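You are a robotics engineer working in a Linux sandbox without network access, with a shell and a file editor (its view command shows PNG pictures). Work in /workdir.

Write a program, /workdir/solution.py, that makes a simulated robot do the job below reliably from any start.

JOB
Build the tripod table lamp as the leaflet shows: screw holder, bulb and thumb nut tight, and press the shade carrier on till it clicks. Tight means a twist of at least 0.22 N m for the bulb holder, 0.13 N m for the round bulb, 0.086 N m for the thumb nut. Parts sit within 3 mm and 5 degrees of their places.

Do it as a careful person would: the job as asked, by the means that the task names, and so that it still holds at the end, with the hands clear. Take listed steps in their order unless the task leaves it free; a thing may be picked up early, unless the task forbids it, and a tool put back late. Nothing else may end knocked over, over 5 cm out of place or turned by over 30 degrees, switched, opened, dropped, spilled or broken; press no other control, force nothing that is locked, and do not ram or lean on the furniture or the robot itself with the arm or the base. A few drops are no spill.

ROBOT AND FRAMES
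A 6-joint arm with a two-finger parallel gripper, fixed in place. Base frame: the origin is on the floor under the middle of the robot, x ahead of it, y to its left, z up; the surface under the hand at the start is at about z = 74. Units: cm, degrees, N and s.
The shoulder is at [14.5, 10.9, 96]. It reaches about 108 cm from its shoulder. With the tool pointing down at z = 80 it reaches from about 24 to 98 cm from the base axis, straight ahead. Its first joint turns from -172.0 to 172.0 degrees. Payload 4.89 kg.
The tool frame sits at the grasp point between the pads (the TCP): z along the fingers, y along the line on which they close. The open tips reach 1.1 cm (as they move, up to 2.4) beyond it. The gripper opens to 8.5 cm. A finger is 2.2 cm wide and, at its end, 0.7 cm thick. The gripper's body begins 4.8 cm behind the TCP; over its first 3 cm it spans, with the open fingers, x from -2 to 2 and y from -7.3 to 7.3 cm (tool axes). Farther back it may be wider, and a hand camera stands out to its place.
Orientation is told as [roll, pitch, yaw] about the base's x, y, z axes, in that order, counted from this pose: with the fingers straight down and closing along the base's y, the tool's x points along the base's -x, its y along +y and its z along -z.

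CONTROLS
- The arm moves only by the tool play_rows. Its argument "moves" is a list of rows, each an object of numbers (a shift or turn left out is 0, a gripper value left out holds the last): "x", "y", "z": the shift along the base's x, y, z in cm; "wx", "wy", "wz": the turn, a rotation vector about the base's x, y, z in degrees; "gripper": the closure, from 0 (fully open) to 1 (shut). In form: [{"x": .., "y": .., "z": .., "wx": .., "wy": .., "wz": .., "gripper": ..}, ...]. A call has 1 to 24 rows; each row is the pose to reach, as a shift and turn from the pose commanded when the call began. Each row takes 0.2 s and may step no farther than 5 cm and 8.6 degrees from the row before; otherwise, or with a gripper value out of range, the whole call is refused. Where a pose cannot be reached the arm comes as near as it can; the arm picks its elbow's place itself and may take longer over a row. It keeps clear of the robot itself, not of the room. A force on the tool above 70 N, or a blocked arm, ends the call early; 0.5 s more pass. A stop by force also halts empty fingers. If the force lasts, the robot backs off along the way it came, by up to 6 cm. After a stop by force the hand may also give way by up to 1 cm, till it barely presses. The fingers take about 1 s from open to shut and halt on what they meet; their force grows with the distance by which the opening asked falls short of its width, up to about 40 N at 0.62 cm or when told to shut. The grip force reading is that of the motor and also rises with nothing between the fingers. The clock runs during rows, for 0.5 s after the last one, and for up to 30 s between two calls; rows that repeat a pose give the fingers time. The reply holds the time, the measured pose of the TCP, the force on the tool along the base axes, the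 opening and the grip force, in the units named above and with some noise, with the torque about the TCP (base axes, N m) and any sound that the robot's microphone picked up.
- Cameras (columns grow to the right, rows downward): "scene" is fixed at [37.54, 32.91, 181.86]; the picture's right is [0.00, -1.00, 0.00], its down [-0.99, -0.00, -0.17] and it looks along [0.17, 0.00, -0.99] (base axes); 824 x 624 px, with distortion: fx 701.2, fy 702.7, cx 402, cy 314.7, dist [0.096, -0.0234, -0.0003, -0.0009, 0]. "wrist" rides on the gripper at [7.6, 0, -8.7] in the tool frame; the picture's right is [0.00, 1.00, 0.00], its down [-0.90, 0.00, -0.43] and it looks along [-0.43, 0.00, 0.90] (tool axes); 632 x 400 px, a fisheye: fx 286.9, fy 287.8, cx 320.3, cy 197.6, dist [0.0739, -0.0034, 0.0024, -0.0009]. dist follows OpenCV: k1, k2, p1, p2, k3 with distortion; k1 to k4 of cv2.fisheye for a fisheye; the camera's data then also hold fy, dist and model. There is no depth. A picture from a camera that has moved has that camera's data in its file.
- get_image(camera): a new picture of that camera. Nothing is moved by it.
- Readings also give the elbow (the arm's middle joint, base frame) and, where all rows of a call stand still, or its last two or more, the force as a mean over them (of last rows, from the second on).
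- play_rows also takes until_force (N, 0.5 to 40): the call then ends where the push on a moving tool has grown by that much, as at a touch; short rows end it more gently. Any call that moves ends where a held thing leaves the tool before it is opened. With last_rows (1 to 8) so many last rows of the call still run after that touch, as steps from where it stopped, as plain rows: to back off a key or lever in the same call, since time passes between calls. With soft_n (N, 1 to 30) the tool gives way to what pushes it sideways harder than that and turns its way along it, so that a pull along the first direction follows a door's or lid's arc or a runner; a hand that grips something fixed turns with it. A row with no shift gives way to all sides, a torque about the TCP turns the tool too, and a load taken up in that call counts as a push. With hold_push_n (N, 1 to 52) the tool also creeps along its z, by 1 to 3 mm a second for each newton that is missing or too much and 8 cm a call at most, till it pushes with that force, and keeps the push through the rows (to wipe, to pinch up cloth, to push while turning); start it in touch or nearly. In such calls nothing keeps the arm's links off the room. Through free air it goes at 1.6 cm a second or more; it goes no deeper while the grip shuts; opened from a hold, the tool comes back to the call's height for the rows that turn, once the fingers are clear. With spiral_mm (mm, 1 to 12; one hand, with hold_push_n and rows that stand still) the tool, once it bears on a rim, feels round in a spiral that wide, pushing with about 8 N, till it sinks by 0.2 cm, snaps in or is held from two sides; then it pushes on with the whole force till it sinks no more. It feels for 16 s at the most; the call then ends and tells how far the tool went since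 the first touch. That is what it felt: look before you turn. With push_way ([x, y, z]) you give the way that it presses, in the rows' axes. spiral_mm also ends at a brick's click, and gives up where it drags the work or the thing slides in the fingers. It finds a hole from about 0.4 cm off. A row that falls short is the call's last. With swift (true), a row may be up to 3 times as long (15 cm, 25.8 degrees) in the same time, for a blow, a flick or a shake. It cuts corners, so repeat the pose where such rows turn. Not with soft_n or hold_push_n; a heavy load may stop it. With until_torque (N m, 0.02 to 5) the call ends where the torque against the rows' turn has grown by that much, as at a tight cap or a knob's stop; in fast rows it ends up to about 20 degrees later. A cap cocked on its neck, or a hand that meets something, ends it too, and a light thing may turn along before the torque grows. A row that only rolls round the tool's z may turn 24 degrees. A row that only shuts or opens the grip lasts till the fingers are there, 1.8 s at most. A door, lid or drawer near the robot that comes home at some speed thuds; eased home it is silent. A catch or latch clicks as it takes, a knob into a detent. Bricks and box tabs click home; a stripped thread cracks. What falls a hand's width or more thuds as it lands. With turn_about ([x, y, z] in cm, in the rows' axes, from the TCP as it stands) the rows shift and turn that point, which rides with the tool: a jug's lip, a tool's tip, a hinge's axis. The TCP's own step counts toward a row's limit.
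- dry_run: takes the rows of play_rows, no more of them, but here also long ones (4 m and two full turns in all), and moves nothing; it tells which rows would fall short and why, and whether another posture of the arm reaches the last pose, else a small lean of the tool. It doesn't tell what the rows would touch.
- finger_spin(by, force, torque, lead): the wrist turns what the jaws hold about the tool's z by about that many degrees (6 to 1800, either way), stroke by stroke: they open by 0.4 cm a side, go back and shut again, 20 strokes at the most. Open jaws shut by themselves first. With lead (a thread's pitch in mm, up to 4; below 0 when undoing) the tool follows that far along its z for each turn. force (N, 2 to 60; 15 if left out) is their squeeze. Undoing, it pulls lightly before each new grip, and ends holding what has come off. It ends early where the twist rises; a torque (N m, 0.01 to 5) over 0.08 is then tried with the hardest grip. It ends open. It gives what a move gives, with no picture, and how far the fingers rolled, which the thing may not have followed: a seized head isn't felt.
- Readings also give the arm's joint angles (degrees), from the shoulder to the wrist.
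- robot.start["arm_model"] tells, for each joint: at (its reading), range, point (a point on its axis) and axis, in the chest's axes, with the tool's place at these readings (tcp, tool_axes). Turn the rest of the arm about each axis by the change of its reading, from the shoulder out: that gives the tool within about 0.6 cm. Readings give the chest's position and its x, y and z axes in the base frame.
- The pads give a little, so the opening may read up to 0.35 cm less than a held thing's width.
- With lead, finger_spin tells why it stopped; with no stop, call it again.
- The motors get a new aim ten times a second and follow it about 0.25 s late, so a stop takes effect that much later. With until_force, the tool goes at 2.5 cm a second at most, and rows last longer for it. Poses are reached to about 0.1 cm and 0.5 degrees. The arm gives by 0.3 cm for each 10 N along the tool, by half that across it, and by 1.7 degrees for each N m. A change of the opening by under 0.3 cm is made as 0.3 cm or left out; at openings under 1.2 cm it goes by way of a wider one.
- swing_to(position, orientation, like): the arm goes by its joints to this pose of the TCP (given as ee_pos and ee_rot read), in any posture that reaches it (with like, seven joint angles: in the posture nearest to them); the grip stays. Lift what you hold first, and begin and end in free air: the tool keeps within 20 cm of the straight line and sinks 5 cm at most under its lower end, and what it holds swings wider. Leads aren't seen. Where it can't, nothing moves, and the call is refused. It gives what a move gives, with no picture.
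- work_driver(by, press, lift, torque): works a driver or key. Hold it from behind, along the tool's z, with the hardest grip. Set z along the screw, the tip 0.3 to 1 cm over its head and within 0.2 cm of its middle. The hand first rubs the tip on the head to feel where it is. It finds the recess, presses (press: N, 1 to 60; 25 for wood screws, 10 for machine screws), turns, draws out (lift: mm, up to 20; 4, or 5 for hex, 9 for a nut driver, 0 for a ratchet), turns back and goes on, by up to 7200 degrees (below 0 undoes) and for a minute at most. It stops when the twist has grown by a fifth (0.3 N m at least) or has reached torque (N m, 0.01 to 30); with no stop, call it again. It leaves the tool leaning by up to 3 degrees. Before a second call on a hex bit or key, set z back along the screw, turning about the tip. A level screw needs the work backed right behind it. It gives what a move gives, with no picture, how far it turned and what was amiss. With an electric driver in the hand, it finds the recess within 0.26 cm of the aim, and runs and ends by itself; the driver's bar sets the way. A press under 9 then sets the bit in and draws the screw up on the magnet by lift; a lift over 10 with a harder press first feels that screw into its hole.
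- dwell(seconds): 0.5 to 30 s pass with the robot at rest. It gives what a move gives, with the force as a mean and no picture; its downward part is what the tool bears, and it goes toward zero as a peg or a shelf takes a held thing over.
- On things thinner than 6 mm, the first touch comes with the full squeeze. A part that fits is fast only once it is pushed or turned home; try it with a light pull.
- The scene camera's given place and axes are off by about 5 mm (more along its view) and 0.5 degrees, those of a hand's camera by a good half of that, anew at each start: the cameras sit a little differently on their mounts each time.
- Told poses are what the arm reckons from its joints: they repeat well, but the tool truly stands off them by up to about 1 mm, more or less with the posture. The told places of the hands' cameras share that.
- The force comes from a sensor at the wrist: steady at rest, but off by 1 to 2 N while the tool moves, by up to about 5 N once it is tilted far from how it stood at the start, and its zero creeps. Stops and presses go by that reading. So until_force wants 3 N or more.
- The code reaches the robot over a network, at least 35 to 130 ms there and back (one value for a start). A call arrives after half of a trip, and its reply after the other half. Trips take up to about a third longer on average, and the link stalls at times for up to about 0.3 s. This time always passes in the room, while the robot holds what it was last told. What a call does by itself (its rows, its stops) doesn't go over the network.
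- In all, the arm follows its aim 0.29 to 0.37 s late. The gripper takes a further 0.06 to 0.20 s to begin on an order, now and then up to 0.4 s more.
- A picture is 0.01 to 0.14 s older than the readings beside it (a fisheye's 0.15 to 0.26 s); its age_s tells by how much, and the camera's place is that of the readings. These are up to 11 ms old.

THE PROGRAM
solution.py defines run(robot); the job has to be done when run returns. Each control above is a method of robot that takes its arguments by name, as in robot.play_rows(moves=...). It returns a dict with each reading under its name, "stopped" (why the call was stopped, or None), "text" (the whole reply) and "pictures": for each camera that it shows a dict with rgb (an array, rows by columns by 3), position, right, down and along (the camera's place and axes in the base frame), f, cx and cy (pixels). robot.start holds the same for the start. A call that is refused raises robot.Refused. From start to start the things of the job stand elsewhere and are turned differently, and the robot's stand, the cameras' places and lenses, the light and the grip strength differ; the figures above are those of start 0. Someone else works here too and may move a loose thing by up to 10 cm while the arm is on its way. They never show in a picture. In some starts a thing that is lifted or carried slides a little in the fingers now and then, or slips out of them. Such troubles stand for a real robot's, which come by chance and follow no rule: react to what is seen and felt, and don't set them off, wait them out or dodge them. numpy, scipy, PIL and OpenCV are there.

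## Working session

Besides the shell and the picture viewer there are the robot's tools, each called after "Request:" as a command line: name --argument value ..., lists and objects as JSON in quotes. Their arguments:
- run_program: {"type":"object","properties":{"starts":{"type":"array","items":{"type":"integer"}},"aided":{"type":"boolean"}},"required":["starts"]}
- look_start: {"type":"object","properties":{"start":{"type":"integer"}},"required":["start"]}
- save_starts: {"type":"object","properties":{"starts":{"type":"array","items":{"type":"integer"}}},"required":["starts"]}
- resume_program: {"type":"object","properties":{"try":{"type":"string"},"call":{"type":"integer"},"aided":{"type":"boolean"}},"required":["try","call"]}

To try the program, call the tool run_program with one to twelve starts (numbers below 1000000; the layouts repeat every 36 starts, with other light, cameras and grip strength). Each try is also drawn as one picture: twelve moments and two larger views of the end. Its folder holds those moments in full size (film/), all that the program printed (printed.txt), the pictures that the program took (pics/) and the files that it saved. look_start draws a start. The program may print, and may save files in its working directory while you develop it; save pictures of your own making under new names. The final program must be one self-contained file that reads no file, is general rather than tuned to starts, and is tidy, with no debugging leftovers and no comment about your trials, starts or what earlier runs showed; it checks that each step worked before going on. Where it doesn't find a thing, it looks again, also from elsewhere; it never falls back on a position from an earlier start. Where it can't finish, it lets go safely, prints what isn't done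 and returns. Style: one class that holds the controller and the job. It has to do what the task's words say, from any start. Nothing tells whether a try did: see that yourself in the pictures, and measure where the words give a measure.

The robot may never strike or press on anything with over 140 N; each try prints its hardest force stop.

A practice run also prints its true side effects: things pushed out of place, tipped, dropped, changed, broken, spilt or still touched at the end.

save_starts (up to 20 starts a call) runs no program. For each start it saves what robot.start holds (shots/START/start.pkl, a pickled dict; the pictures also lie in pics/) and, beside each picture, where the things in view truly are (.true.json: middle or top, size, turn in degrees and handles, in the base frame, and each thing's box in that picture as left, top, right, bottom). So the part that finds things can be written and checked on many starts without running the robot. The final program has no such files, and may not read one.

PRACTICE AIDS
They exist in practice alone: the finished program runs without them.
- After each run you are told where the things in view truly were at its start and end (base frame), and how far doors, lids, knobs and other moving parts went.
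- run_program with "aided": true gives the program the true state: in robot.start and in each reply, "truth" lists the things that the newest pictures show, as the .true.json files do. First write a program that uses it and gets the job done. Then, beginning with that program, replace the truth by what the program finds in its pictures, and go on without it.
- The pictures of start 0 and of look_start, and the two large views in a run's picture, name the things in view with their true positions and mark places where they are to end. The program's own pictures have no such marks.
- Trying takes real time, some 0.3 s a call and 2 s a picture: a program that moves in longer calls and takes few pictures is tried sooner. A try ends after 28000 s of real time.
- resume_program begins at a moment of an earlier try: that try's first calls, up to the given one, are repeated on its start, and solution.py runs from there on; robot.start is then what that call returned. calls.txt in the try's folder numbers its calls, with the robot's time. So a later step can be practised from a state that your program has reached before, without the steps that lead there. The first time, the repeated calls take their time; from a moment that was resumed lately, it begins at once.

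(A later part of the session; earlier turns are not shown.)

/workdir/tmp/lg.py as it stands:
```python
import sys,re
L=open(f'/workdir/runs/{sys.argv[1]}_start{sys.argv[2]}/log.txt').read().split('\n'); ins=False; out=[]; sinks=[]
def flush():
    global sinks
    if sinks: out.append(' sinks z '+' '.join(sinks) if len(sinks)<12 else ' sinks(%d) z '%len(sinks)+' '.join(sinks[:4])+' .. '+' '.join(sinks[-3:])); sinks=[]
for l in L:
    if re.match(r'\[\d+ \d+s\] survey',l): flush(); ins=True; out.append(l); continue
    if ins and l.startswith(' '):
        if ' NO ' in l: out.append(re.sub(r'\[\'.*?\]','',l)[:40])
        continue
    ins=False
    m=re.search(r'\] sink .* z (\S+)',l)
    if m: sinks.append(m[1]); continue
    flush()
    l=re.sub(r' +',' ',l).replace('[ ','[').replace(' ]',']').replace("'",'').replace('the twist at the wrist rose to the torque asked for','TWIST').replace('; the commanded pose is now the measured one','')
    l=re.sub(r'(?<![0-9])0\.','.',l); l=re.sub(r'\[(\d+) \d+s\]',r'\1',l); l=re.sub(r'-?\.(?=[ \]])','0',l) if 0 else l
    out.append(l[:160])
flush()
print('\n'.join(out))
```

```bash
cd /workdir && sed -n 520,720p src/f_job.py
```

```text
        spots = [spot for spot in [middle, *self.spots(middle, radius + 2.5, others)[::2]]
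                 if all(distances_to(other, spot) > radius + 8 for other in shunned)][:150]
        costs = [np.linalg.norm(spot - middle) / 12 - min(self.clearance(np.r_[spot + 10 * Z, radius + 7][None], []), 0) / 2
                 for spot in spots]
        options = sorted((cost + abs(yaw) / 90, i, yaw)
                         for i, cost in enumerate(costs) for yaw in (0, 25, -25, 55, -55, 90, -90, 135, -135, 180))
        for _, i, yaw in options:
            there = part(thing["kind"], frame(turn(Z, yaw), spots[i]) @ shifted(thing["pose"], -middle))
            if self.clearance(placed_spheres(there), others) > 1.0 and self.plan(
                    there, grasps(there, True), *self.next_goals(there), others, 0.9):
                yield there["pose"]

    def relay(self, thing, shunned=()):
        """Moves a part to a better place; one that is upset it turns over on the way if it can. False if it can't be moved."""
        kind, others = thing["kind"], self.others(thing)
        ways = [(RESTS[kind] + UPSETS.get(kind, []), False)]
        if upset(thing):
            ways.insert(0, (next_rests(thing), True))
        for rests, turning in ways:
            holds = [hold for hold in grasps(thing, turning) if self.pick_room(thing, hold, others) > BARE]
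            as_it_lies = kind in ("bulb", "carrier") and not thing.get("askew")
            places = self.places(thing if as_it_lies else settled(thing, rests, self.level), others, shunned)
            for place in itertools.islice(places, 120 if holds else 0):
                goals = [place @ twin for twin in twins(kind)] if turning else [place]
                choice = self.plan(thing, holds, goals, 4, least=BARE)
                if choice:
                    self.pick(thing, choice[0])
                    self.set_down(goals[choice[1]])
                    return True
        return False

    def clear_round(self, thing):
        """Moves away another part that keeps the hand from this one."""
        foot = self.one("foot")
        near = sorted(self.others(thing, *self.built), key=lambda other: distances_to(other, centre(thing)))
        for count, other in enumerate(near[:3], 1):
            rest = self.others(thing, *(member for gone in near[:count] for member in self.group(gone)))
            if not any(self.pick_room(thing, hold, rest) > BARE for hold in grasps(thing, False)):
                continue
            if other is foot and len(self.built) <= KIT["leg"]:
                return self.move_foot(lambda pose: distances_to(thing, pose[:3, 3]) > 15, [0])
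            if other["kind"] not in ("foot", "stand") and self.relay(other, [thing]):
                return
        self.lose(thing, "can't be reached")

    def make_ready(self, thing):
        """Sees to it that a part can be taken with a final hold."""
        for _ in range(6):
            if not upset(thing) and self.plan(thing, grasps(thing, True), *self.next_goals(thing)):
                break
            if not self.relay(thing):
                self.clear_round(thing)
        else:
            self.lose(thing, "can't be brought to lie right")
        if thing["kind"] == "bulb" and lies(thing):
            self.release(thing, self.insert(thing, STAND_SEAT))

    def free_seats(self, kind, seat, things):
        """The pose of a part's base among these things, and the poses that the part may take on it."""
        foot, base = (next((t["pose"] for t in things if t["kind"] == name), None) for name in ("foot", seat.base))
        if base is None:
            raise RuntimeError(f"the {seat.base} wasn't found")
        taken = [apply(inverse(self.one("foot")["pose"]), leg["pose"][:3, 3]) for leg in self.built]
        return base, seat_poses(kind, seat, bearing(foot[:3, 0]) - bearing(base[:3, 0]), taken)

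    def seat_plan(self, thing, seat, things):
        """The hold and the pose on its base for a part among these things, or None."""
        base, poses = self.free_seats(thing["kind"], seat, things)
        choice = self.plan(thing, grasps(thing, True), [base @ pose for pose in poses], seat.looks[0], things)
        return choice and (choice[0], poses[choice[1]])

    def insert(self, thing, seat):
        """Takes a part and sets it into or onto its base; returns its place there. The fingers still hold it."""
        choice = self.seat_plan(thing, seat, self.things)
        if not choice:
            raise RuntimeError(f"there is no room to fit the {thing['kind']}")
        base, (hold, pose) = self.one(seat.base), choice
        self.pick(thing, hold)
        if not (self.plant if thing["kind"] == "leg" else self.lower)(base, pose, seat):
            self.line(shifted(self.tool, (seat.looks[0] - seat.entry) * Z), 0.5)
            self.put_back()
            self.lose(thing, "doesn't go on")
        return base["pose"] @ pose

    def lower(self, base, pose, seat):
        """Lowers a round part onto its base, feeling for the hole, till it sinks in or its thread holds against a light
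        pull. False if it stays on the rim."""
        def over(lift, shift=0):
            return shifted(base["pose"] @ pose @ self.hold["pose"], lift * Z + shift)

        def height():
            return self.tool[2, 3] - over(0)[2, 3]

        across = unit(over(0)[:3, 1] * [1, 1, 0])
        self.go(over(seat.looks[0], seat.beside * across))
        for lift in seat.looks:
            self.line(over(lift, seat.beside * across), 0.25, until_force=5)
            self.measure_hold(self.measure_base(base))
            self.settle(over(lift, seat.beside * across))
        if seat.beside:
            if not self.feel((seat.entry - 1.2 - height()) * Z):
                return False
            rim = self.tool[2, 3]
            self.line(shifted(self.tool, 0.5 * Z))
            view = self.measure_base(base)
            self.measure_tip(view, over(seat.entry)[2, 3] - rim)
        hanging = self.reply["wrist_force"][2]
        for along, aside in PROBES:
            self.settle(over(height(), along * np.cross(across, Z) + aside * across))
            self.feel(-(height() + 0.7) * Z)
            if 0.15 < height() < seat.entry - 0.15:
                self.feel(-(height() + 0.7) * Z, 9)
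            if height() < min(0.45, seat.entry / 2):
                return True
            lift = (max(seat.entry - height(), 0) + 0.3) * Z
            self.line(shifted(self.tool, lift), 0.3)
            if self.held["kind"] in THREADS and hanging - self.reply["wrist_force"][2] > 3.5:
                self.line(shifted(self.tool, -lift), 0.3)
                return True
        return False

    def plant(self, foot, pose, seat):
        """Dips a tilted leg's corner into its socket, slides it to the two far walls and stands the leg up there."""
        def over(lift, *shifts):
            _, *ways = leading_corner(foot["pose"] @ pose, self.hold)
            return shifted(above("leg", foot["pose"] @ pose, self.hold, seat.entry + lift), np.dot(shifts, ways))

        def height():
            return self.tool[2, 3] - over(0, 0, 0)[2, 3]

        self.go(over(seat.looks[0], 0, seat.beside))
        self.measure_hold(self.measure_base(foot))
        self.settle(over(seat.looks[0] - 1, 0, seat.beside))
        if not self.feel(-seat.looks[0] * Z):
            return False
        rim, seen = height(), self.hold["pose"]
        _, ahead, outward = leading_corner(foot["pose"] @ pose, self.hold)
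        slides = ((0.05 * Z, 0.9 * outward), (0.02 * Z - 0.05 * outward, 1.3 * ahead - 0.22 * Z), (0.04 * Z, 0.8 * ahead))
        for probe in LEG_PROBES:
            self.line(shifted(self.tool, (rim + 0.4 - height()) * Z), 0.3)
            self.settle(over(rim + 0.4, *probe))
            self.feel(-1.2 * Z)
            if height() < rim - 0.1 and all(self.line(shifted(self.tool, ease)) and self.feel(way, 3) for ease, way in slides):
                self.stand_up(foot["pose"] @ pose)
                self.feel(-1.6 * Z, 8)
                if tip(self.held)[2] < foot["pose"][2, 3] + FOOT_TOP + rim - 0.8 * seat.entry:
                    return True
                self.line(shifted(self.tool, 1.8 * Z), 0.3)
                self.hold["pose"] = seen
        return False

    def stand_up(self, place):
        """Turns the leg upright about its leading corner. If the walls were felt well off where they were seen,
        the leg has pivoted between the pads by that much."""
        leg, pads = self.held, self.pads()
        corner, ahead, outward = leading_corner(place, self.hold)
        sweep = np.cross(pads[:3, 1], tip(leg) - pads[:3, 3]) * [1, 1, 0]
        off = (corner - 0.08 * ahead - leading_corner(leg["pose"], self.hold)[0]) @ unit(sweep)
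        pivot = np.degrees((off - np.clip(off, -0.2, 0.2)) / np.linalg.norm(sweep))
        leg["pose"] = pads @ frame(turn(Y, pivot)) @ inverse(pads) @ leg["pose"]
        self.hold["pose"] = inverse(leg["pose"]) @ self.tool
        shift = leading_corner(leg["pose"], self.hold)[0] - corner + 0.07 * ahead + 0.05 * outward
        self.line(shifted(place @ self.hold["pose"], shift), 0.3)

    def feel(self, way, force=4):
        """Moves the hand slowly till it bears on something, as a second touch confirms; False if it met nothing."""
        goal, idle, last = shifted(self.tool, way), np.array(self.reply["wrist_force"]), None
        while not self.line(goal, 0.08, until_force=force):
            if (idle - self.reply["wrist_force"]) @ unit(way) > 0.6 * force or last is not None and alike(last, self.tool, 0.1, 2):
                return True
            last = self.tool
        return (idle - self.reply["wrist_force"]) @ unit(way) > 0.6 * force

    def measure_base(self, base):
        """Takes a picture, which it returns, and measures in it where the part is that takes the next one."""
        view, root = self.look(), base if base["kind"] == "stand" else self.one("foot")
        seen = self.refit(root, [view], least=SEEN if base is root else GLIMPSED)
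        if base["kind"] == "carrier":
            seen |= self.refit(base, [view], (base["pose"], (0.03, 0.03, 0, 0.6, 0.6, 3)))
        if base["kind"] == "shade":
            seen |= self.refit(base, [view], (base["pose"] @ frame(pos=Z * BOSS_TOP), (0.15, 0.15, 0, 0.7, 0.7, 3)))
        if not seen:
            raise RuntimeError(f"the {base['kind']} isn't where it was")
        return view

    def release(self, thing, place):
        """Opens the fingers, backs off and checks that the part has stayed in its place."""
        self.let_go(self.hold["width"] + (0.8 if thing["kind"] == "leg" else 1.5))
        thing["pose"] = place
        seen = self.refit(thing, [self.look()], (frame(pos=centre(thing)), (0.15, 0.15, 0.05, 1, 1, 2)))
        turned = difference(place, thing["pose"])[5] if thing["kind"] == "carrier" else 0
        thing["pose"] = place @ frame(turn(Z, turned))
        if not seen:
            self.doubted = thing
            raise RuntimeError(f"the {thing['kind']} doesn't show in its place")

    # ------------------------------------------------------------ the lamp's place

    def lamp_at(self, pose):
        """Copies of the foot and all that is built on it, with the foot at this pose."""
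        foot = self.one("foot")
```

```bash
cd /workdir && cat src/c_vision.py
```

```text
# ---------------------------------------------------------------- pictures

FIELD_OF_VIEW = np.radians(62)
AREA = np.array([(-32.0, -52.0), (118.0, 112.0)])
LOWEST, TALLEST, LEAFLET_SLOPE = 7.5, 28.0, 1.85
GLIMPSED, SEEN, FOUND, SURE = 0.33, 0.42, 0.55, 0.72
CAMERA_PLACE, MOUNT_SLACK = np.array([7.6, 0, -8.7]), (0.5, 0.5, 0.5, 0.4, 0.4, 0.4)
SLICE_CELL, SLICE_HEIGHTS = 0.4, (0.7, 1.3, 2.0, 2.7, 3.4, 5.1, 9.6)


def make_view(picture, tool, gap):
    u, _, v = np.linalg.svd(np.column_stack([picture[k] for k in ("right", "down", "along")]))
    return dict(rgb=np.asarray(picture["rgb"], np.uint8), told=frame(u @ v, picture["position"]), tool=tool, gap=gap,
                focal=np.array([picture["f"], picture["fy"]]), middle=np.array([picture["cx"], picture["cy"]]),
                bend=np.r_[np.array(picture["dist"])[::-1], 1.0])


def project(view, points):
    """Fisheye pixels of points in the base frame."""
    p = (points - view["pose"][:3, 3]) @ view["pose"][:3, :3]
    radius = np.maximum(np.hypot(p[..., 0], p[..., 1]), 1e-9)
    off_axis = np.arctan2(radius, p[..., 2])
    return p[..., :2] * (off_axis * np.polyval(view["bend"], off_axis ** 2) / radius)[..., None] * view["focal"] + view["middle"]


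def sample(image, pixels, interpolation=cv2.INTER_LINEAR):
    """Values of an image at a 2-D array of pixels; zero outside it."""
    return cv2.remap(image, pixels.astype(np.float32), None, interpolation)


def blot(view, mask, spheres):
    """Clears the pixels of a mask that spheres cover."""
    local = apply(inverse(view["pose"]), spheres[:, :3])
    ranges = np.linalg.norm(local, axis=1)
    ahead = (ranges > 1.3 * spheres[:, 3]) & (local[:, 2] > 0.2 * ranges)
    sizes = 1.15 * view["focal"][0] * np.arcsin(spheres[ahead, 3] / ranges[ahead])
    for pixel, size in zip(project(view, spheres[ahead, :3]), sizes):
        cv2.circle(mask, (int(pixel[0]), int(pixel[1])), int(size) + 2, 0, -1)
    return mask


def aim(view, mount, doubt=0.1):
    """Sets a view's camera pose from the mount's correction and masks the hand in it."""
    view["pose"] = view["told"] @ mount
    mask = np.zeros(view["rgb"].shape[:2], np.uint8)
    rim = view["focal"][0] * FIELD_OF_VIEW * np.polyval(view["bend"], FIELD_OF_VIEW ** 2)
    cv2.circle(mask, tuple(int(c) for c in view["middle"]), int(rim), 1, -1)
    mask[:3] = mask[-3:] = mask[:, :3] = mask[:, -3:] = 0
    hand = hand_spheres(round(view["gap"], 1))
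    hand = hand[hand[:, 2] > -9]
    view["mask"] = blot(view, mask, np.c_[apply(view["tool"], hand[:, :3]), hand[:, 3] + doubt])


def table_colour(views, level):
    """The table's colour: what most of the surface within the arm's reach shows."""
    spots = np.array([[heading(b) * r + Z * level for b in range(0, 60)] for r in range(40, 80)])
    colours = np.vstack([sample(v["rgb"], project(v, spots))[sample(v["mask"], project(v, spots)) > 0] for v in views]) * 1.0
    warmth = (colours[:, 0] - colours[:, 2]) / (colours.sum(1) + 30)
    return np.median(colours[warmth < np.percentile(warmth, 50)], axis=0)


def develop(view, table):
    """Adds the lightness and warmth channels, in which the table is neutral grey, and tells golden from red."""
    rgb = view["rgb"] / table.astype(np.float32)
    light, red = rgb.mean(2), rgb[..., 0] - rgb[..., 2]
    view["channels"] = np.dstack([light, red / np.sqrt(light + 0.08)])
    view["golden"] = cv2.GaussianBlur(rgb[..., 1] - rgb[..., 2] - 0.28 * red, None, 1.0) > 0


def outline_in(view, thing, others):
    """The part of a thing's contour that neither it, nor the hand, nor other things hide."""
    eye = view["pose"][:3, 3]
    local, tangents, weights = contour(thing, eye)
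    points = apply(thing["pose"], local)
    seen = sample(view["mask"], project(view, points)[None], cv2.INTER_NEAREST)[0] > 0
    steps = np.r_[0.15, 0.3, np.arange(0.5, min(55, np.linalg.norm(centre(thing) - eye) + 8), 0.4)]
    rays = (points[seen, None] + unit(eye - points[seen])[:, None] * steps[:, None]).reshape(-1, 3)
    limits = np.tile(np.minimum(0.03 * steps, 0.1) - 0.05, seen.sum())
    hidden = part_distance(thing, rays, 0.05) < limits
    sight = unit(eye - centre(thing))
    for other in others:
        reach = sum(np.linalg.norm(part_box(t["kind"])[1]) for t in (thing, other))
        if other is not thing and np.linalg.norm(np.cross(centre(other) - centre(thing), sight)) < reach:
            hidden |= part_distance(other, rays, 0.15) < 0.15
    seen[seen] = ~hidden.reshape(-1, len(steps)).any(1)
    return local[seen], tangents[seen], weights[seen]


def find_edges(view, pixels, normals, weights, reach):
    """Offset and strength of the best edge across each contour point, within `reach` pixels."""
    steps = np.arange(-np.ceil(reach) - 1.5, np.ceil(reach) + 1.6, 0.5)
    lines = pixels[:, None] + normals[:, None] * steps[:, None]
    along = (normals[:, ::-1] * [1, -1])[:, None]
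    profile = sum(sample(view["channels"], lines + k * along, cv2.INTER_CUBIC) for k in (-1, 0, 1)) / 3
    slope = 2 * np.linalg.norm(ndimage.gaussian_filter1d(profile, 1.4, axis=1, order=1) * weights[:, None], axis=2)
    peaks = (slope[:, 1:-1] >= slope[:, 2:]) & (slope[:, 1:-1] >= slope[:, :-2])
    merit = np.minimum(slope[:, 1:-1], 0.2) * peaks * np.exp(-(steps[1:-1] / reach) ** 2)
    best, rows = merit.argmax(1) + 1, np.arange(len(pixels))
    a, b, c = (slope[rows, best + k] for k in (-1, 0, 1))
    offsets = steps[best] + 0.5 * np.clip(0.5 * (a - c) / np.minimum(a - 2 * b + c, -1e-9), -1, 1)
    return offsets, np.clip((b - 0.015) / 0.06, 0, 1) * (merit.max(1) > 0)


def compare(view, pose, outline, reach):
    """Contour points, how their edge offsets change as they move, the offsets and their strengths."""
    local, tangents, weights = outline
    points = apply(pose, local)
    pixels = project(view, points)
    rates = np.stack([project(view, points + 0.01 * axis) - pixels for axis in (X, Y, Z)], -1) / 0.01
    normals = unit(np.einsum("nij,nj->ni", rates, tangents @ pose[:3, :3].T))[:, ::-1] * [1, -1]
    slopes = np.einsum("ni,nij->nj", normals, rates)
    reach = max(1.8, reach * np.median(np.linalg.norm(slopes, axis=1)))
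    return (points, slopes, *find_edges(view, pixels, normals, weights, reach), reach)


def motion_rates(about, points, slopes):
    """Change of the edge offsets with shifts along and turns about a frame's axes."""
    return np.c_[slopes @ about[:3, :3], np.radians(np.cross(points - about[:3, 3], slopes) @ about[:3, :3])]


def adjust(group, views, about, slack, reaches, others=(), camera=(0,) * 6):
    """Moves a rigid group of things, and the camera on its mount, until contours lie on edges.

    The group may shift along and turn about the axes of the frame `about` by about `slack` (cm, degrees),
    the camera by about `camera`; legs count less, for their play in the sockets. Returns the correction to the mount.
    """
    slack, state = np.r_[slack, camera], np.zeros(12)
    starts, cameras = [thing["pose"] for thing in group], [view["pose"] for view in views]
    for stage, reach in enumerate(reaches):
        if stage % 3 == 0:
            outlines = [(thing, view, outline_in(view, thing, others)) for thing in group for view in views]
        blocks = []
        for thing, view, outline in outlines:
            if len(outline[0]) >= 5:
                points, slopes, offsets, strengths, pixels = compare(view, thing["pose"], outline, reach)
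                rates = np.c_[motion_rates(about, points, slopes), -motion_rates(view["pose"], points, slopes)]
                play = 2.5 if thing["kind"] == "leg" and thing is not group[0] else 1
                trust = strengths * min(1, 25 / len(points)) / (0.3 * play) ** 2
                blocks.append(np.c_[rates * slack, offsets, trust, np.full(len(points), max(0.45, pixels / 4))])
        if not blocks:
            break
        table = np.vstack(blocks)
        rates, (offsets, trust, scale), change = table[:, :-3], table[:, -3:].T, 0 * state
        for _ in range(6):
            weighted = rates.T * trust / (1 + ((rates @ change - offsets) / scale) ** 2)
            change = np.linalg.solve(weighted @ rates + np.eye(12), weighted @ offsets - state)
        state += change
        for thing, start in zip(group, starts):
            thing["pose"] = about @ twist((state * slack)[:6]) @ inverse(about) @ start
        for view, pose in zip(views, cameras):
            view["pose"] = pose @ twist((state * slack)[6:])
    return twist((state * slack)[6:])


def agreement(thing, view, others=()):
    """Share of a thing's visible contour that lies on edges in a view, and the number of its points."""
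    outline = outline_in(view, thing, others)
    if len(outline[0]) < 8:
        return 0.0, 0
    _, slopes, offsets, strengths, _ = compare(view, thing["pose"], outline, 0.12)
    tolerance = np.maximum(0.9, 0.1 * np.linalg.norm(slopes, axis=1))
    return float(np.mean(strengths * np.exp(-(offsets / tolerance) ** 2))), len(offsets)


def score(group, views, others=()):
    """Share of all the things' contour points in all the views that lie on edges."""
    shares, counts = np.array([agreement(thing, view, others) for thing in group for view in views] + [(0, 4)]).T
    return float(shares @ counts / counts.sum())


def best_views(thing, views, most):
    """The nearest views that show a thing's middle."""
    spot = centre(thing)
    showing = [v for v in views if sample(v["mask"], project(v, spot)[None, None], cv2.INTER_NEAREST).any()]
    return sorted(showing, key=lambda v: np.linalg.norm(v["pose"][:3, 3] - spot))[:most]


def resting_slack(thing, shift=1.0, level=0.0):
    """Frame and slack for fitting a thing that rests on the table, or askew on something else."""
    pose, kind = thing["pose"], thing["kind"]
    if thing.get("askew"):
        return frame(pos=centre(thing)), (shift, shift, shift / 2, 6 * shift, 6 * shift, 10)
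    if kind != "leg" and abs(pose[2, 2]) < 0.9:
        axes = turn(Z, bearing(pose[:3, 2]))
        return frame(axes, centre(thing)), (shift, shift, 0.1, 8 * (kind in ("carrier", "shade")), 2, 10)
    rock = 3 * (kind == "shade" and lies(thing))
    return frame(pos=centre(thing)), (shift, shift, level, rock, rock, 10 * (kind in ("foot", "leg", "carrier", "shade")))


def grid(cell, height):
    xs, ys = (np.arange(low, high, cell) for low, high in AREA.T)
    return np.stack([*np.meshgrid(xs, ys, indexing="ij"), np.full((len(xs), len(ys)), height)], -1).astype(np.float32)


def tones(view):
    """How warm, how white, how blue and how tinted like cloth each pixel is, from 0 to 1."""
    light, warmth = cv2.split(view["channels"])
    warm = cv2.GaussianBlur(warmth * np.sqrt(light + 0.08) / (light + 0.15), None, 0.7)
    around = cv2.medianBlur(np.clip(light * 110, 0, 255).astype(np.uint8), 71) / np.float32(110)
    white = np.clip((light / (around + 0.02) - 1.0) / 0.25, 0, 1) * np.clip((0.3 - abs(warm)) / 0.1, 0, 1)
    return np.dstack([np.clip((warm - 0.2) / 0.3, 0, 1) * view["golden"], white, np.clip((-warm - 0.15) / 0.25, 0, 1),
                      np.clip(1.7 - abs(warm - 0.22) / 0.085, 0, 1)])


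def colour_slices(views, level):
    """For each height, how well all views agree that a cell has each of the tones."""
    grids = [grid(SLICE_CELL, level + height) for height in SLICE_HEIGHTS]
    totals = np.zeros((len(grids), *grids[0].shape[:2], 5), np.float32)
    for view in views:
        image = np.dstack([np.log(0.1 + 0.9 * tones(view)), np.ones(view["mask"].shape, np.float32)]) * view["mask"][..., None]
        for total, cells in zip(totals, grids):
            total += sample(image, project(view, cells))
    return np.exp((totals[..., :-1] - 1) / (totals[..., -1:] + 0.43))


def template(kind, rest, surface):
    """For each slice that cuts a resting part's pieces of one surface, a mask that counts their inside up and their
    surroundings down."""
    pieces = [piece for piece in SHAPES[kind] if piece[1] == surface]
    middle = centre(part(kind, rest)) * [1, 1, 0]
    n = int((max(part_box(kind)[1]) + 2.5) / SLICE_CELL)
    cells = np.mgrid[-n:n + 1, -n:n + 1, 0:1].reshape(3, -1).T * SLICE_CELL + middle
    d = np.array([shape_distance(pieces, apply(inverse(rest), cells + Z * h)) for h in SLICE_HEIGHTS])
    inside = (d < 0.15).reshape(len(d), 2 * n + 1, -1)
    around = ((d > 0.6) & (d < 1.6)).reshape(inside.shape) & inside.any((1, 2))[:, None, None]
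    masks = (inside / inside.sum() - around / around.sum()).astype(np.float32)
    return {i: mask for i, mask in enumerate(masks) if mask.any()}


def proposals(kind, slices, level, count, upsets=()):
    """Likely resting poses of a kind of part, best first."""
    found = []
    for rest, period in [*RESTS[kind], *upsets]:
        surface = CLOTH if kind == "shade" and rest is not UPRIGHT else SHAPES[kind][0][1]
        planes = [np.ascontiguousarray(s[..., {WHITE: 1, BLUE: 2, CLOTH: 3}.get(surface, 0)]) for s in slices]
        masks = template(kind, rest, surface)
        best, yaws = np.zeros_like(planes[0]), np.zeros_like(planes[0])
        for yaw in range(0, max(period, 1), 9 if kind in ("leg", "carrier", "shade") else 15):
            fit = 0
            for i, mask in masks.items():
                spin = cv2.getRotationMatrix2D((len(mask) // 2,) * 2, yaw, 1)
                fit = fit + cv2.filter2D(planes[i], -1, cv2.warpAffine(mask, spin, mask.shape))
            yaws[fit > best], best = yaw, np.maximum(best, fit)
        for i, j in np.argwhere((best == ndimage.maximum_filter(best, 11)) & (best > 0.05)):
            found.append((best[i, j], resting(kind, rest, yaws[i, j], [*(AREA[0] + SLICE_CELL * np.array([i, j])), level])))
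    return [thing for _, thing in sorted(found, key=lambda f: -f[0])[:count]]


def face_sockets(foot, views):
    """Turns the foot's frame till its sockets lie on the dark holes."""
    spots = apply(foot["pose"], [[heading(a + b) * SOCKET_RADIUS + Z * FOOT_TOP for a in range(120)] for b in (0, 120, 240)])
    light = sum(np.where(sample(v["mask"], project(v, spots)), sample(v["channels"], project(v, spots))[..., 0], 1) for v in views)
    foot["pose"] = foot["pose"] @ frame(turn(Z, ndimage.gaussian_filter1d(light.sum(0), 4, mode="wrap").argmin()))


def overlaps(a, b, share=0.2):
    """Whether two things would have to share much of their room."""
    if {a["kind"], b["kind"]} == {"bulb", "stand"} and not lies(a) and not lies(b):
        return False
    return max((part_distance(t, placed_spheres(u)[:, :3], 0.2) < 0.2).mean() for t, u in ((a, b), (b, a))) > share


def lookalikes(thing):
    """Other resting poses that show nearly the same outline."""
    kind, pose = thing["kind"], thing["pose"]
    if kind == "leg":
        along = unit([LEG_OFFSET, 0, -LEG_KINK])
        return [pose @ frame(turn(along, flip), along * slide) for flip in (0, 180) for slide in (-0.9, 0, 0.9)]
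    if kind == "bulb" and lies(thing):
        globe = frame(pos=apply(pose, Z * GLOBE_HEIGHT))
        return [globe @ frame(turn(Z, yaw)) @ inverse(globe) @ pose for yaw in range(30, 360, 30)]
    if kind == "carrier" and lies(thing):
        return [pose @ frame(turn(Z, roll)) for roll in (28, -28)]
    period = {"carrier": 180, "shade": 120}.get(kind, 0)
    return [pose @ frame(turn(Z, yaw)) for yaw in range(15, period, 15)]


def bulb_in(stand):
    return part("bulb", shifted(stand["pose"], STAND_FLOOR * Z))


def tried(thing, views, known):
    """Fits a proposed part to the views that show it best; returns its score and the part."""
    near = best_views(thing, views, 5)
    if len(near) < 2:
        return 0.0, thing
    if thing["kind"] == "foot":
        face_sockets(thing, near)
    if thing["kind"] == "stand":
        known = known + [bulb_in(thing)]
    adjust([thing], near, *resting_slack(thing), (0.7, 0.5, 0.35, 0.25, 0.15), known)
    return score([thing], near, known), thing


def detect(kind, count, views, slices, level, known):
    """Finds up to `count` loose parts of a kind, each checked by its outline in several views."""
    found, least = [], FOUND if SHAPES[kind][0][1] == WHITE else SEEN
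    stood = [bulb_in(t) for t in known if (kind, t["kind"]) == ("bulb", "stand")]
    for thing in stood + proposals(kind, slices, level, 30):
        sure = [t for merit, t in found if merit > SURE]
        if len(sure) < count and not any(overlaps(thing, t) for t in known + sure):
            found.append(tried(thing, views, known))
    chosen = []
    for merit, thing in sorted(found, key=lambda f: -f[0]):
        if merit > 0.7 * least and len(chosen) < count and not any(overlaps(thing, t) for t in known + chosen):
            rivals = [tried(part(kind, pose), views, known) for pose in lookalikes(thing)]
            merit, thing = max([(merit, thing)] + rivals, key=lambda f: f[0])
            chosen += [thing] * (merit > least)
    return chosen


def suspects(kind, views, slices, level, known):
    """The few likeliest places, apart from each other, of a part that may lie any way up."""
    guesses = proposals(kind, slices, level, 60, UPSETS.get(kind, ()))
    trials = [tried(thing, views, known) for thing in guesses if not any(overlaps(thing, other, 0.6) for other in known)]
    chosen = []
    for merit, thing in sorted(trials, key=lambda trial: -trial[0]):
        if merit > 0.22 and all(np.linalg.norm(centre(thing) - centre(other)) > 4 for other in chosen):
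            chosen.append(thing)
    return chosen[:4]


def propped(thing, level):
    """Ways in which a part may lie askew, with one side or all of it on something low."""
    kind, middle = thing["kind"], centre(thing)
    along = thing["pose"][:3, :3] @ [-0.37 * (kind == "leg"), 0, 1]
    for tilt, side in itertools.product((9, 18), (0, 180) if kind == "leg" else (0, 90, 180, 270)):
        pose = frame(turn(heading(bearing(along) + 90 + side), tilt), middle) @ shifted(thing["pose"], -middle)
        yield dict(part(kind, shifted(pose, (level - placed_spheres(part(kind, pose))[:, 2].min()) * Z)), askew=True)
    for height in (2 * LEG_THICK, FOOT_TOP):
        yield dict(part(kind, shifted(thing["pose"], height * Z)), askew=True)


def hole_evidence(thing, views):
    """Above zero if a part's holes show dark where they face the camera, below zero if they don't."""
    contrasts = []
    for (piece, _, ring), view in itertools.product(SHAPES[thing["kind"]], views):
        middle = ring.mean(0)
        if piece == "mark" and unit(apply(inverse(thing["pose"]), view["pose"][:3, 3]) - middle)[2] * np.sign(middle[2] - 0.1) > 0.35:
            rings = apply(thing["pose"], [middle + size * (ring - middle) for size in (0.4, 1.8)])
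            inside, outside = sample(view["channels"], project(view, rings))[..., 0].mean(1)
            contrasts.append(0.85 - inside / max(outside, 0.05))
    return 0.25 * np.clip(np.mean(contrasts or [0]), -0.5, 0.5)


def identify(guess, views, known, level):
    """The way of lying, at about a guess's place, that suits the views best: its score and the part."""
    kind, spot = guess["kind"], [*centre(guess)[:2], level]
    things = [resting(kind, rest, yaw, spot) for rest, period in RESTS[kind] + UPSETS.get(kind, [])
              for yaw in range(0, max(period, 1), 15 if kind in ("leg", "carrier", "shade") else 30)]
    trials = sorted((tried(thing, views, known) for thing in [guess] + things), key=lambda trial: -trial[0])
    trials += [tried(part(kind, pose), views, known) for pose in lookalikes(trials[0][1])]
    if max(merit for merit, _ in trials) < SURE:
        askew = [tried(thing, views, known) for _, flat in trials[:5] for thing in propped(flat, level)]
        trials += [(merit - 0.08, thing) for merit, thing in askew]
    return max(((merit + hole_evidence(thing, views), thing) for merit, thing in trials
                if not any(overlaps(thing, other) for other in known)), key=lambda trial: trial[0], default=(0, guess))


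def bare_table(view):
    """Pixels that show bare table: wide, smooth, grey regions."""
    smooth = cv2.GaussianBlur(view["channels"], None, 1.5) * np.float32([1, 0.7])
    slope = np.sqrt((cv2.Sobel(smooth, -1, 1, 0) ** 2 + cv2.Sobel(smooth, -1, 0, 1) ** 2).sum(2)) / 8
    plain = (slope < 0.019) & (abs(smooth[..., 1]) < 0.1) & (smooth[..., 0] > 0.35) & (view["mask"] > 0)
    plain = cv2.morphologyEx(plain.astype(np.uint8), cv2.MORPH_OPEN, np.ones((3, 3), np.uint8))
    _, labels, stats, _ = cv2.connectedComponentsWithStats(plain, connectivity=4)
    wide = np.flatnonzero(stats[:, cv2.CC_STAT_AREA] > 2500)
    bare = np.isin(labels, wide[wide > 0]).astype(np.uint8)
    return cv2.morphologyEx(cv2.dilate(bare, np.ones((3, 3), np.uint8)), cv2.MORPH_CLOSE, np.ones((5, 5), np.uint8))


def hull(mask):
    corners = cv2.convexHull(np.argwhere(mask)[:, ::-1].astype(np.int32))
    return cv2.fillConvexPoly(np.zeros(mask.shape, np.uint8), corners, 1) > 0


def rectangle(mask):
    corners = cv2.boxPoints(cv2.minAreaRect(np.argwhere(mask)[:, ::-1].astype(np.int32)))
    return cv2.fillConvexPoly(np.zeros(mask.shape, np.uint8), corners.round().astype(np.int32), 1) > 0


def pieces_of(mask, least):
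    """A mask without its connected pieces of less than `least` cells."""
    labels, _ = ndimage.label(mask)
    return mask & (np.bincount(labels.ravel())[labels] >= least)


def distances_to(thing, spots):
    """Distances of spots from a thing, as seen from above."""
    return KDTree(placed_spheres(thing)[:, :2]).query(spots[..., :2])[0]


def lean_back(heights, base):
    """Lowers the front of leaflets: tall things that lean away from a long, straight edge facing the robot."""
    labels, _ = ndimage.label(pieces_of(heights > 0.5 * TALLEST, 200))
    for label in range(1, labels.max() + 1):
        footprint = ndimage.binary_dilation(labels == label, iterations=10, mask=heights > 0)
        cells, edges = np.argwhere(footprint) + AREA[0] - base[:2], []
        for back in bearing(cells.mean(0)) + np.arange(-45, 45.0):
            depths = cells @ heading(back)[:2]
            fronts = np.arange(depths.min(), depths.max(), 0.25)
            before, at, behind = (np.searchsorted(np.sort(depths), fronts + k) for k in (-2, 0, 2))
            lengths = (behind - 2 * at + before) / 2
            edges.append((lengths.max(), depths - fronts[lengths.argmax()]))
        length, depths = max(edges, key=lambda edge: edge[0])
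        if length > 32:
            slope = np.where(depths > -1.5, np.maximum(2.0, LEAFLET_SLOPE * (depths + 1)), TALLEST)
            heights[footprint] = np.minimum(heights[footprint], slope)


def obstacle_heights(views, known, level, base):
    """Heights of all that isn't a known part, and where the table is bare, in cells of 1 cm.

    A spot is free down to the lowest line of sight that passes over it to bare table. Beyond the
    table's outline and the robot's own surroundings stand walls.
    """
    ground = grid(1.0, level)
    votes = []
    for view in views:
        usable = view["mask"].copy()
        for thing in known:
            blot(view, usable, placed_spheres(thing) + [0, 0, 0, 0.4])
        votes.append(sample(np.dstack([bare_table(view) * usable, usable]).astype(np.float32), project(view, ground)))
    bare, seen = sum(votes).transpose(2, 0, 1)
    table = pieces_of(bare > 0.45 * np.maximum(seen, 1), 1000)
    if not table.any():
        raise RuntimeError("no table in sight")
    ranges = np.linalg.norm(ground[..., :2] - base[:2], axis=-1)
    outline = hull(table | ndimage.binary_erosion(rectangle(table)) & (ranges > 75))
    for thing in known:
        under = distances_to(thing, ground) < 2.2
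        table |= ndimage.binary_fill_holes(under) & outline
    blocked = pieces_of(ndimage.binary_opening(outline & ~table & ((seen > 0.5) | (ranges > 42)), np.ones((2, 2))), 7)
    heights = np.where(blocked, TALLEST, 0.0)
    for height in np.arange(LOWEST, TALLEST):
        for view, vote in zip(views, votes):
            eye = view["pose"][:3, 3]
            ends = eye[:2] + (ground[..., :2] - eye[:2]) * (eye[2] - level) / max(eye[2] - level - height, 1)
            through = sample(vote[..., 0] * table, (ends - AREA[0])[..., ::-1]) > 0.9
            heights[through] = np.minimum(heights[through], height)
    heights = ndimage.grey_opening(heights, 2)
    lean_back(heights, base)
    heights[~hull(outline | (ranges < 38))] = np.inf
    return heights, outline & ~blocked


def distance_field(heights):
    """Signed distance from the obstacles, in cells of 1 cm above the table."""
    free = heights[..., None] <= np.arange(50)
    return np.where(free, ndimage.distance_transform_edt(free), 1 - ndimage.distance_transform_edt(~free)) - 0.6
```

```bash
cd /workdir && cat src/e_grasps.py && python3 tmp/lg.py 072 131 | tail -50 | cut -c1-220
```

```text
# ---------------------------------------------------------------- grasps and seats

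# Round parts: width between the pads, and how low on the part the finger tips go.
ROUND_GRIPS = {"foot": (0.98, 14.6), "hub": (5.7, 0.35), "holder": (4.46, 1.2), "bulb": (3.85, GLOBE_HEIGHT - 1.2),
               "shade": (2.36, 9.82), "nut": (2.66, 0.55)}

# The width and the height at which they are taken when they lie on the side, and when they stand on the head.
UPSET_GRIPS = {"hub": ((5.7, 1.0), (5.7, 1.0)), "holder": ((4.46, 2.1), (5.6, 0.2)), "nut": ((2.66, 1.15), (2.66, 1.0))}


def seat_on(base, height, entry, looks, beside=0.0, travel=0.0):
    """How a part goes onto its base: its height there when set down, how far it enters, the heights above
    that at which to look, how far beside the hole to feel for the rim, and its way when screwed or pressed."""
    return SimpleNamespace(base=base, height=height, entry=entry, looks=looks, beside=beside, travel=travel)


SEATS = {"leg": seat_on("foot", SOCKET_FLOOR + LEG_HALF, 1.4, (3.0,), 1.2),
         "hub": seat_on("foot", 13.0, 2.0, (5.0,)),
         "holder": seat_on("hub", 2.4, 0.8, (3.0,), 0.9, 0.4),
         "bulb": seat_on("holder", 2.85, 0.7, (2.8,), 1.25, 0.8),
         "carrier": seat_on("holder", 1.3, 2.05, (9.0, 3.2), travel=0.9),
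         "shade": seat_on("carrier", SADDLE_TOP - BOSS_BOTTOM, 2.0, (13.0, 4.0)),
         "nut": seat_on("shade", BOSS_TOP + 0.53, 0.27, (2.4,), 0.7, 0.53)}
STAND_SEAT = seat_on("stand", STAND_FLOOR, 1.6, (3.5,), 1.35)
SEAT_YAWS = {"carrier": range(30, 360, 60), "shade": range(60, 360, 120)}

# Shifts in cm along and across the hand camera's line of sight by which a part feels for its hole, in turn.
PROBES = sorted(((0.11 * i, 0.11 * j) for i in range(-3, 4) for j in range(-2, 3) if np.hypot(i, 1.5 * j) < 3.4),
                key=lambda step: np.hypot(step[0], 1.5 * step[1]))
LEG_PROBES = ((-0.45, -0.3), (-1.05, -0.3), (0.15, -0.3), (-0.6, -0.7))
LEG_TILT = 21

# Screwed parts: the thread's pitch in mm, the twist in N m to which they are tightened, and how far in cm
# the hand bears down meanwhile, so that what lies beneath doesn't turn along.
THREADS = {"holder": (1.5, 0.33, 0.5), "bulb": (2.6, 0.2, 0.25), "nut": (0.85, 0.15, 0.45)}


def grasp(rot, tips, width, cost=0.0):
    """A hold on a part: the tool's pose in the part's frame, with the finger tips' middle at `tips`."""
    return dict(pose=frame(rot, tips - rot[:, 2] * finger_reach(width)), width=width, opening=width + 1.3, cost=cost)


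def tool_axes(z, y):
    return np.column_stack([np.cross(y, z), y, z])


def round_grasps(kind, tilts):
    width, low = ROUND_GRIPS[kind]
    for tilt, azimuth in itertools.product(tilts, range(0, 360, 20)):
        rot = leaning(azimuth, tilt)
        inset = 1.1 - min(abs(tilt) / 40, 0.5)
        corner = Z * low - np.sign(tilt or 1) * inset * heading(azimuth)
        yield grasp(rot, corner - np.sign(tilt or 1) * 1.1 * rot[:, 0], width, abs(tilt) / 40)


def upset_grasps(thing, turning):
    """Holds across a round part that lies on its side or head; those for turning it over lean half the way."""
    up, kind = thing["pose"][2, :3], thing["kind"]
    on_head = up[2] < -0.7
    width, height = UPSET_GRIPS[kind][int(on_head)]
    tilts = ((135, 128, 142) if on_head else (45, 52, 59, 38)) if turning else range(45, 181, 15)
    for tilt, azimuth, flip, past in itertools.product(tilts, range(0, 360, 20), (0, 180), (0.8, 0.45, 0.15)):
        rot = leaning(azimuth, tilt, flip)
        if rot[:, 2] @ up < -0.55 and abs(rot[:, 1] @ up) < 0.2:
            yield grasp(rot, Z * height + past * rot[:, 2], width, 1.8 - past + rot[:, 2] @ up + 3 * abs(rot[:, 1] @ up))


def wall_grasps(shade, turning):
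    """Holds on either rim of a shade that lies on its side or head; those for turning it over lean half the way."""
    up = shade["pose"][2, :3]
    tilts = (45, -45, 58, -58, 32, -32) if turning else range(-60, 61, 20)
    for (height, inward), azimuth, tilt, flip in itertools.product(((0.9, Z), (9.1, -Z)), range(0, 360, 20), tilts, (1, -1)):
        y = heading(azimuth)
        z = turn(y, tilt) @ inward
        if z @ up < -0.45 and abs(y @ up) < 0.3:
            cost = abs(abs(tilt) - 45) / 30 if turning else 1 + z @ up
            yield dict(grasp(tool_axes(z, flip * y), 8.7 * y + Z * height + z, 0.4, cost + abs(y @ up)), opening=2.4)


def leg_grasps(leg, final):
    """Holds on a lying leg's slanted middle; the final ones lean so that it can be stood up with the hand clear of the rod."""
    middle = unit([LEG_OFFSET, 0, -LEG_KINK])
    up = max((side * face for face in (Y, np.cross(middle, Y)) for side in (1, -1)), key=lambda face: leg["pose"][2, :3] @ face)
    width = 2 * (LEG_WIDTH if up[1] else LEG_THICK)
    choices = [(50, 1.0, 0, 0), (56, 1.5, 0, 0.15), (60, 2.0, 0, 0.3)]
    if not final:
        choices = [(slope, offset + np.sign(slope - 90), 0, abs(slope - 90) / 40 + abs(offset) / 6)
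                   for slope in (89, 75, 60, 45, 105, 120, 135) for offset in (0, 2, -2, 3.6, -3.6)]
        choices += [(slope, 0, roll, 2.5) for slope in (89, 70, 110) for roll in (16, -16)]
    ends = (np.sign(up[0]),) if final and not up[1] else (1, -1)
    for end, (slope, offset, roll, cost) in itertools.product(ends, choices):
        along = end * middle
        z = np.cos(np.radians(slope)) * along - np.sin(np.radians(slope)) * up
        rot = tool_axes(z, np.cross(up, along))
        rot = turn(along, roll) @ (rot if rot[:, 0] @ along > 0 else tool_axes(z, -rot[:, 1]))
        depth = 0.5 - abs(roll) / 30
        hold = grasp(rot, along * offset - depth * up + np.sign(90 - slope) * 1.1 * rot[:, 0], width, cost)
        yield hold
        if not final:
            yield dict(hold, opening=width + 0.7, cost=cost + 0.8)


def lying_bulb_grasps(bulb, final):
    """Holds on the globe; the final ones lean towards the cap, so that the bulb can be stood up."""
    up = bulb["pose"][2, :3]
    across = unit(np.cross(up, Z))
    pitches = (28, 18, 38) if final else range(-50, 51, 10)
    for pitch, yaw, roll, flip in itertools.product(pitches, (0, 15, -15), (0,) if final else (0, 12, -12, 22, -22), (1, -1)):
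        y = turn(up, yaw) @ across
        spin = turn(np.cross(y, up), roll)
        rot = spin @ tool_axes(turn(y, pitch) @ -up, flip * y)
        past = 1.1 - abs(roll) / 35 - max(abs(pitch) - 30, 0) / 80
        cost = abs(pitch - 28 * final) / 50 + abs(yaw) / 40 + abs(roll) / 20 + 0.3 * final * (rot[2, 0] > 0)
        yield grasp(rot, Z * GLOBE_HEIGHT + past * rot[:, 2], ROUND_GRIPS["bulb"][0], cost)


def carrier_grasps(carrier, final):
    """Holds across both wires, or across the ring where the wires lie one above the other."""
    up = carrier["pose"][2, :3]
    roll = wrap(90 - bearing(up), 180)
    if not lies(carrier):
        holds = [(X, 6.0, 1.0, 5.66, 0)]
    elif abs(roll) > 32:
        holds = [(unit(np.cross(up, Z)), 0.9, 1.0, 5.36, 0)]
    else:
        holds = [(heading(-share * roll), height, past + abs(share * roll) / 35, 5.28 * heading(share * roll)[0] + 0.38,
                  share + 1.1 - past)
                 for share, height in ((0, 4.5), (0, 3.5), (0.25, 3.3), (0.5, 3.3), (0.65, 2.6)) for past in (1.1, 0.85, 0.6)]
    slopes = (75, 65, 85, 55, 45) if final else range(45, 150, 10)
    for (y, height, past, width, cost), slope, side, flip in itertools.product(holds, slopes, (1, -1), (1, -1)):
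        rot = tool_axes(turn(side * y, slope) @ -Z, flip * y)
        awkward = abs(slope - (75 if final else 100)) / 60 + 0.4 * final * (rot[2, 0] > 0)
        if rot[:, 2] @ up < -0.1:
            yield grasp(rot, Z * height + past * rot[:, 2], width, cost + awkward)


def wire_grasps(carrier):
    """Holds on one wire of a lying carrier, for which the hand needs little room and may lean well aside."""
    up = carrier["pose"][2, :3]
    for side, lean, slope, flip in itertools.product((1, -1), (0, 20, -20, 35, -35), (90, 65, 115), (1, -1)):
        y = turn(Z, lean) @ unit(np.cross(up, Z))
        rot = tool_axes(turn(y, slope) @ Z, flip * y)
        yield grasp(rot, np.array([2.64 * side, 0, 4.5]) + 0.6 * rot[:, 2], 0.38, 2.5 + abs(lean) / 60)


def grasps(thing, final):
    """Holds by which a part can be fitted (final), or just carried to a better place."""
    kind = thing["kind"]
    if kind == "leg":
        return list(leg_grasps(thing, final))
    if kind == "carrier":
        return [*carrier_grasps(thing, final), *(wire_grasps(thing) if lies(thing) and not final else ())]
    if kind == "bulb" and lies(thing):
        return list(lying_bulb_grasps(thing, final))
    if upset(thing):
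        return list((wall_grasps if kind == "shade" else upset_grasps)(thing, final))
    if not final:
        return list(round_grasps(kind, (0, 12, 24, 34, -24, -36, -48)))
    return list(round_grasps(kind, {"shade": (0, 8, 16, 24), "hub": (0, 10, 20)}.get(kind, (0,))))


def seat_poses(kind, seat, foot_yaw=0, taken=()):
    """Poses that a part may take on its base, in the base's frame, in which the foot is turned by `foot_yaw`.
    The shade is set true to the carrier, as both are later turned together."""
    if kind == "shade":
        foot_yaw -= wrap(foot_yaw + SEAT_YAWS["carrier"][0], 60)
    if kind != "leg":
        return [frame(turn(Z, foot_yaw + yaw), Z * seat.height) for yaw in SEAT_YAWS.get(kind, range(0, 360, 20))]
    upright = [frame(turn(Z, a), heading(a) * (SOCKET_RADIUS - LEG_OFFSET) + Z * seat.height) for a in (0, 120, 240)]
    return [pose @ frame(turn(Y, flip)) for pose in upright for flip in (0, 180)
            if all(np.linalg.norm(pose[:3, 3] - spot) > 2 for spot in taken)]


def leading_corner(pose, hold):
    """The corner of an upright leg's lower end that is farthest from the hand and the rod, and the two ways to it."""
    ahead, outward = pose[:3, 1] * (1 if hold["pose"][1, 2] > -0.3 else -1), pose[:3, 0] * np.sign(pose[2, 2])
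    return tip(part("leg", pose)) + LEG_THICK * ahead + LEG_WIDTH * outward, ahead, outward


def above(kind, place, hold, lift):
    """Tool pose that holds a part over its place; an upright leg is tilted over its leading corner."""
    tool = place @ hold["pose"]
    if kind == "leg" and abs(place[2, 2]) > 0.9:
        corner, ahead, outward = leading_corner(place, hold)
        tool = frame(turn(np.cross(Z, ahead + outward), LEG_TILT), corner) @ shifted(tool, -corner)
    return shifted(tool, lift * Z)


def standing_leg_grasps(leg):
    """Holds from above on the two faces of a leg that stands in its socket."""
    upright = turn(Y, 90 - 90 * np.sign(leg["pose"][2, 2]))
    return [dict(grasp(upright @ leaning(azimuth, 0), upright @ [-0.8, 0, 2.9], 2 * LEG_THICK), opening=3.8) for azimuth in (0, 180)]


 971 insert shade
 971 pick shade [29. 94. 74.] cost .40 q [67. 70. 26. 111. 86. -15.]
 976 refit shade [158] OK .83 moved [.01 .01 . . . -.05] err [-.01 .07 -.01] tilt .0/0 yaw -.3
 983 held gap 2.4 F [-.8, .8, -1.6]
 984 DROP shade 6 16 [41.43 81.98 96.61]
 [985] play_rows {heard: thud} gap 3.92
Trouble: the shade was dropped.
[988 2185s] survey
1047 fit shade
 1047 insert shade
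 1047 pick shade [42. 80. 74.] cost .00 q [57. 62. 36. 98. 90. 16.]
 1052 refit shade [177] OK .83 moved [-.01 .02 . . . .03] err [.06 .03 -.01] tilt .0/0 yaw .3
 1059 held gap 2.4 F [.6, -.1, -1.6]
 [1060] play_rows {stopped: stopped in row 14: the held thing left the tool} gap .0
 1060 short, left [.04 .03 -.01 . . -.12] q [39.2 40.9 32.5 73.4 90. -1.4] F [.1, .1, .5] T [-.03, .05, -.01] stopped in row 14: the held thing left the tool
Trouble: the shade slipped out of the fingers.
[1061 2375s] survey
1119 fit shade
Trouble: the shade wasnt found.
[1120 2579s] survey
1163 fit shade
Trouble: the shade wasnt found.
[1164 2704s] survey
1207 fit shade
Trouble: the shade wasnt found.
[1208 2828s] survey
1263 fit shade
Trouble: the shade wasnt found.
[1263 2974s] survey
1306 fit shade
Trouble: the shade wasnt found.
[1307 3120s] survey
1350 fit shade
Trouble: the shade wasnt found.
[1351 3245s] survey
1394 fit shade
Trouble: the shade wasnt found.
[1395 3369s] survey
1442 fit shade
Trouble: the shade wasnt found.
[1443 3504s] survey
1501 fit shade
Trouble: the shade wasnt found.
[1502 3687s] survey
1549 fit shade
Trouble: the shade wasnt found.
1549 withdraw
Not done: shade, nut.
real 2345 s cpu 890 s mem 656 MB
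```

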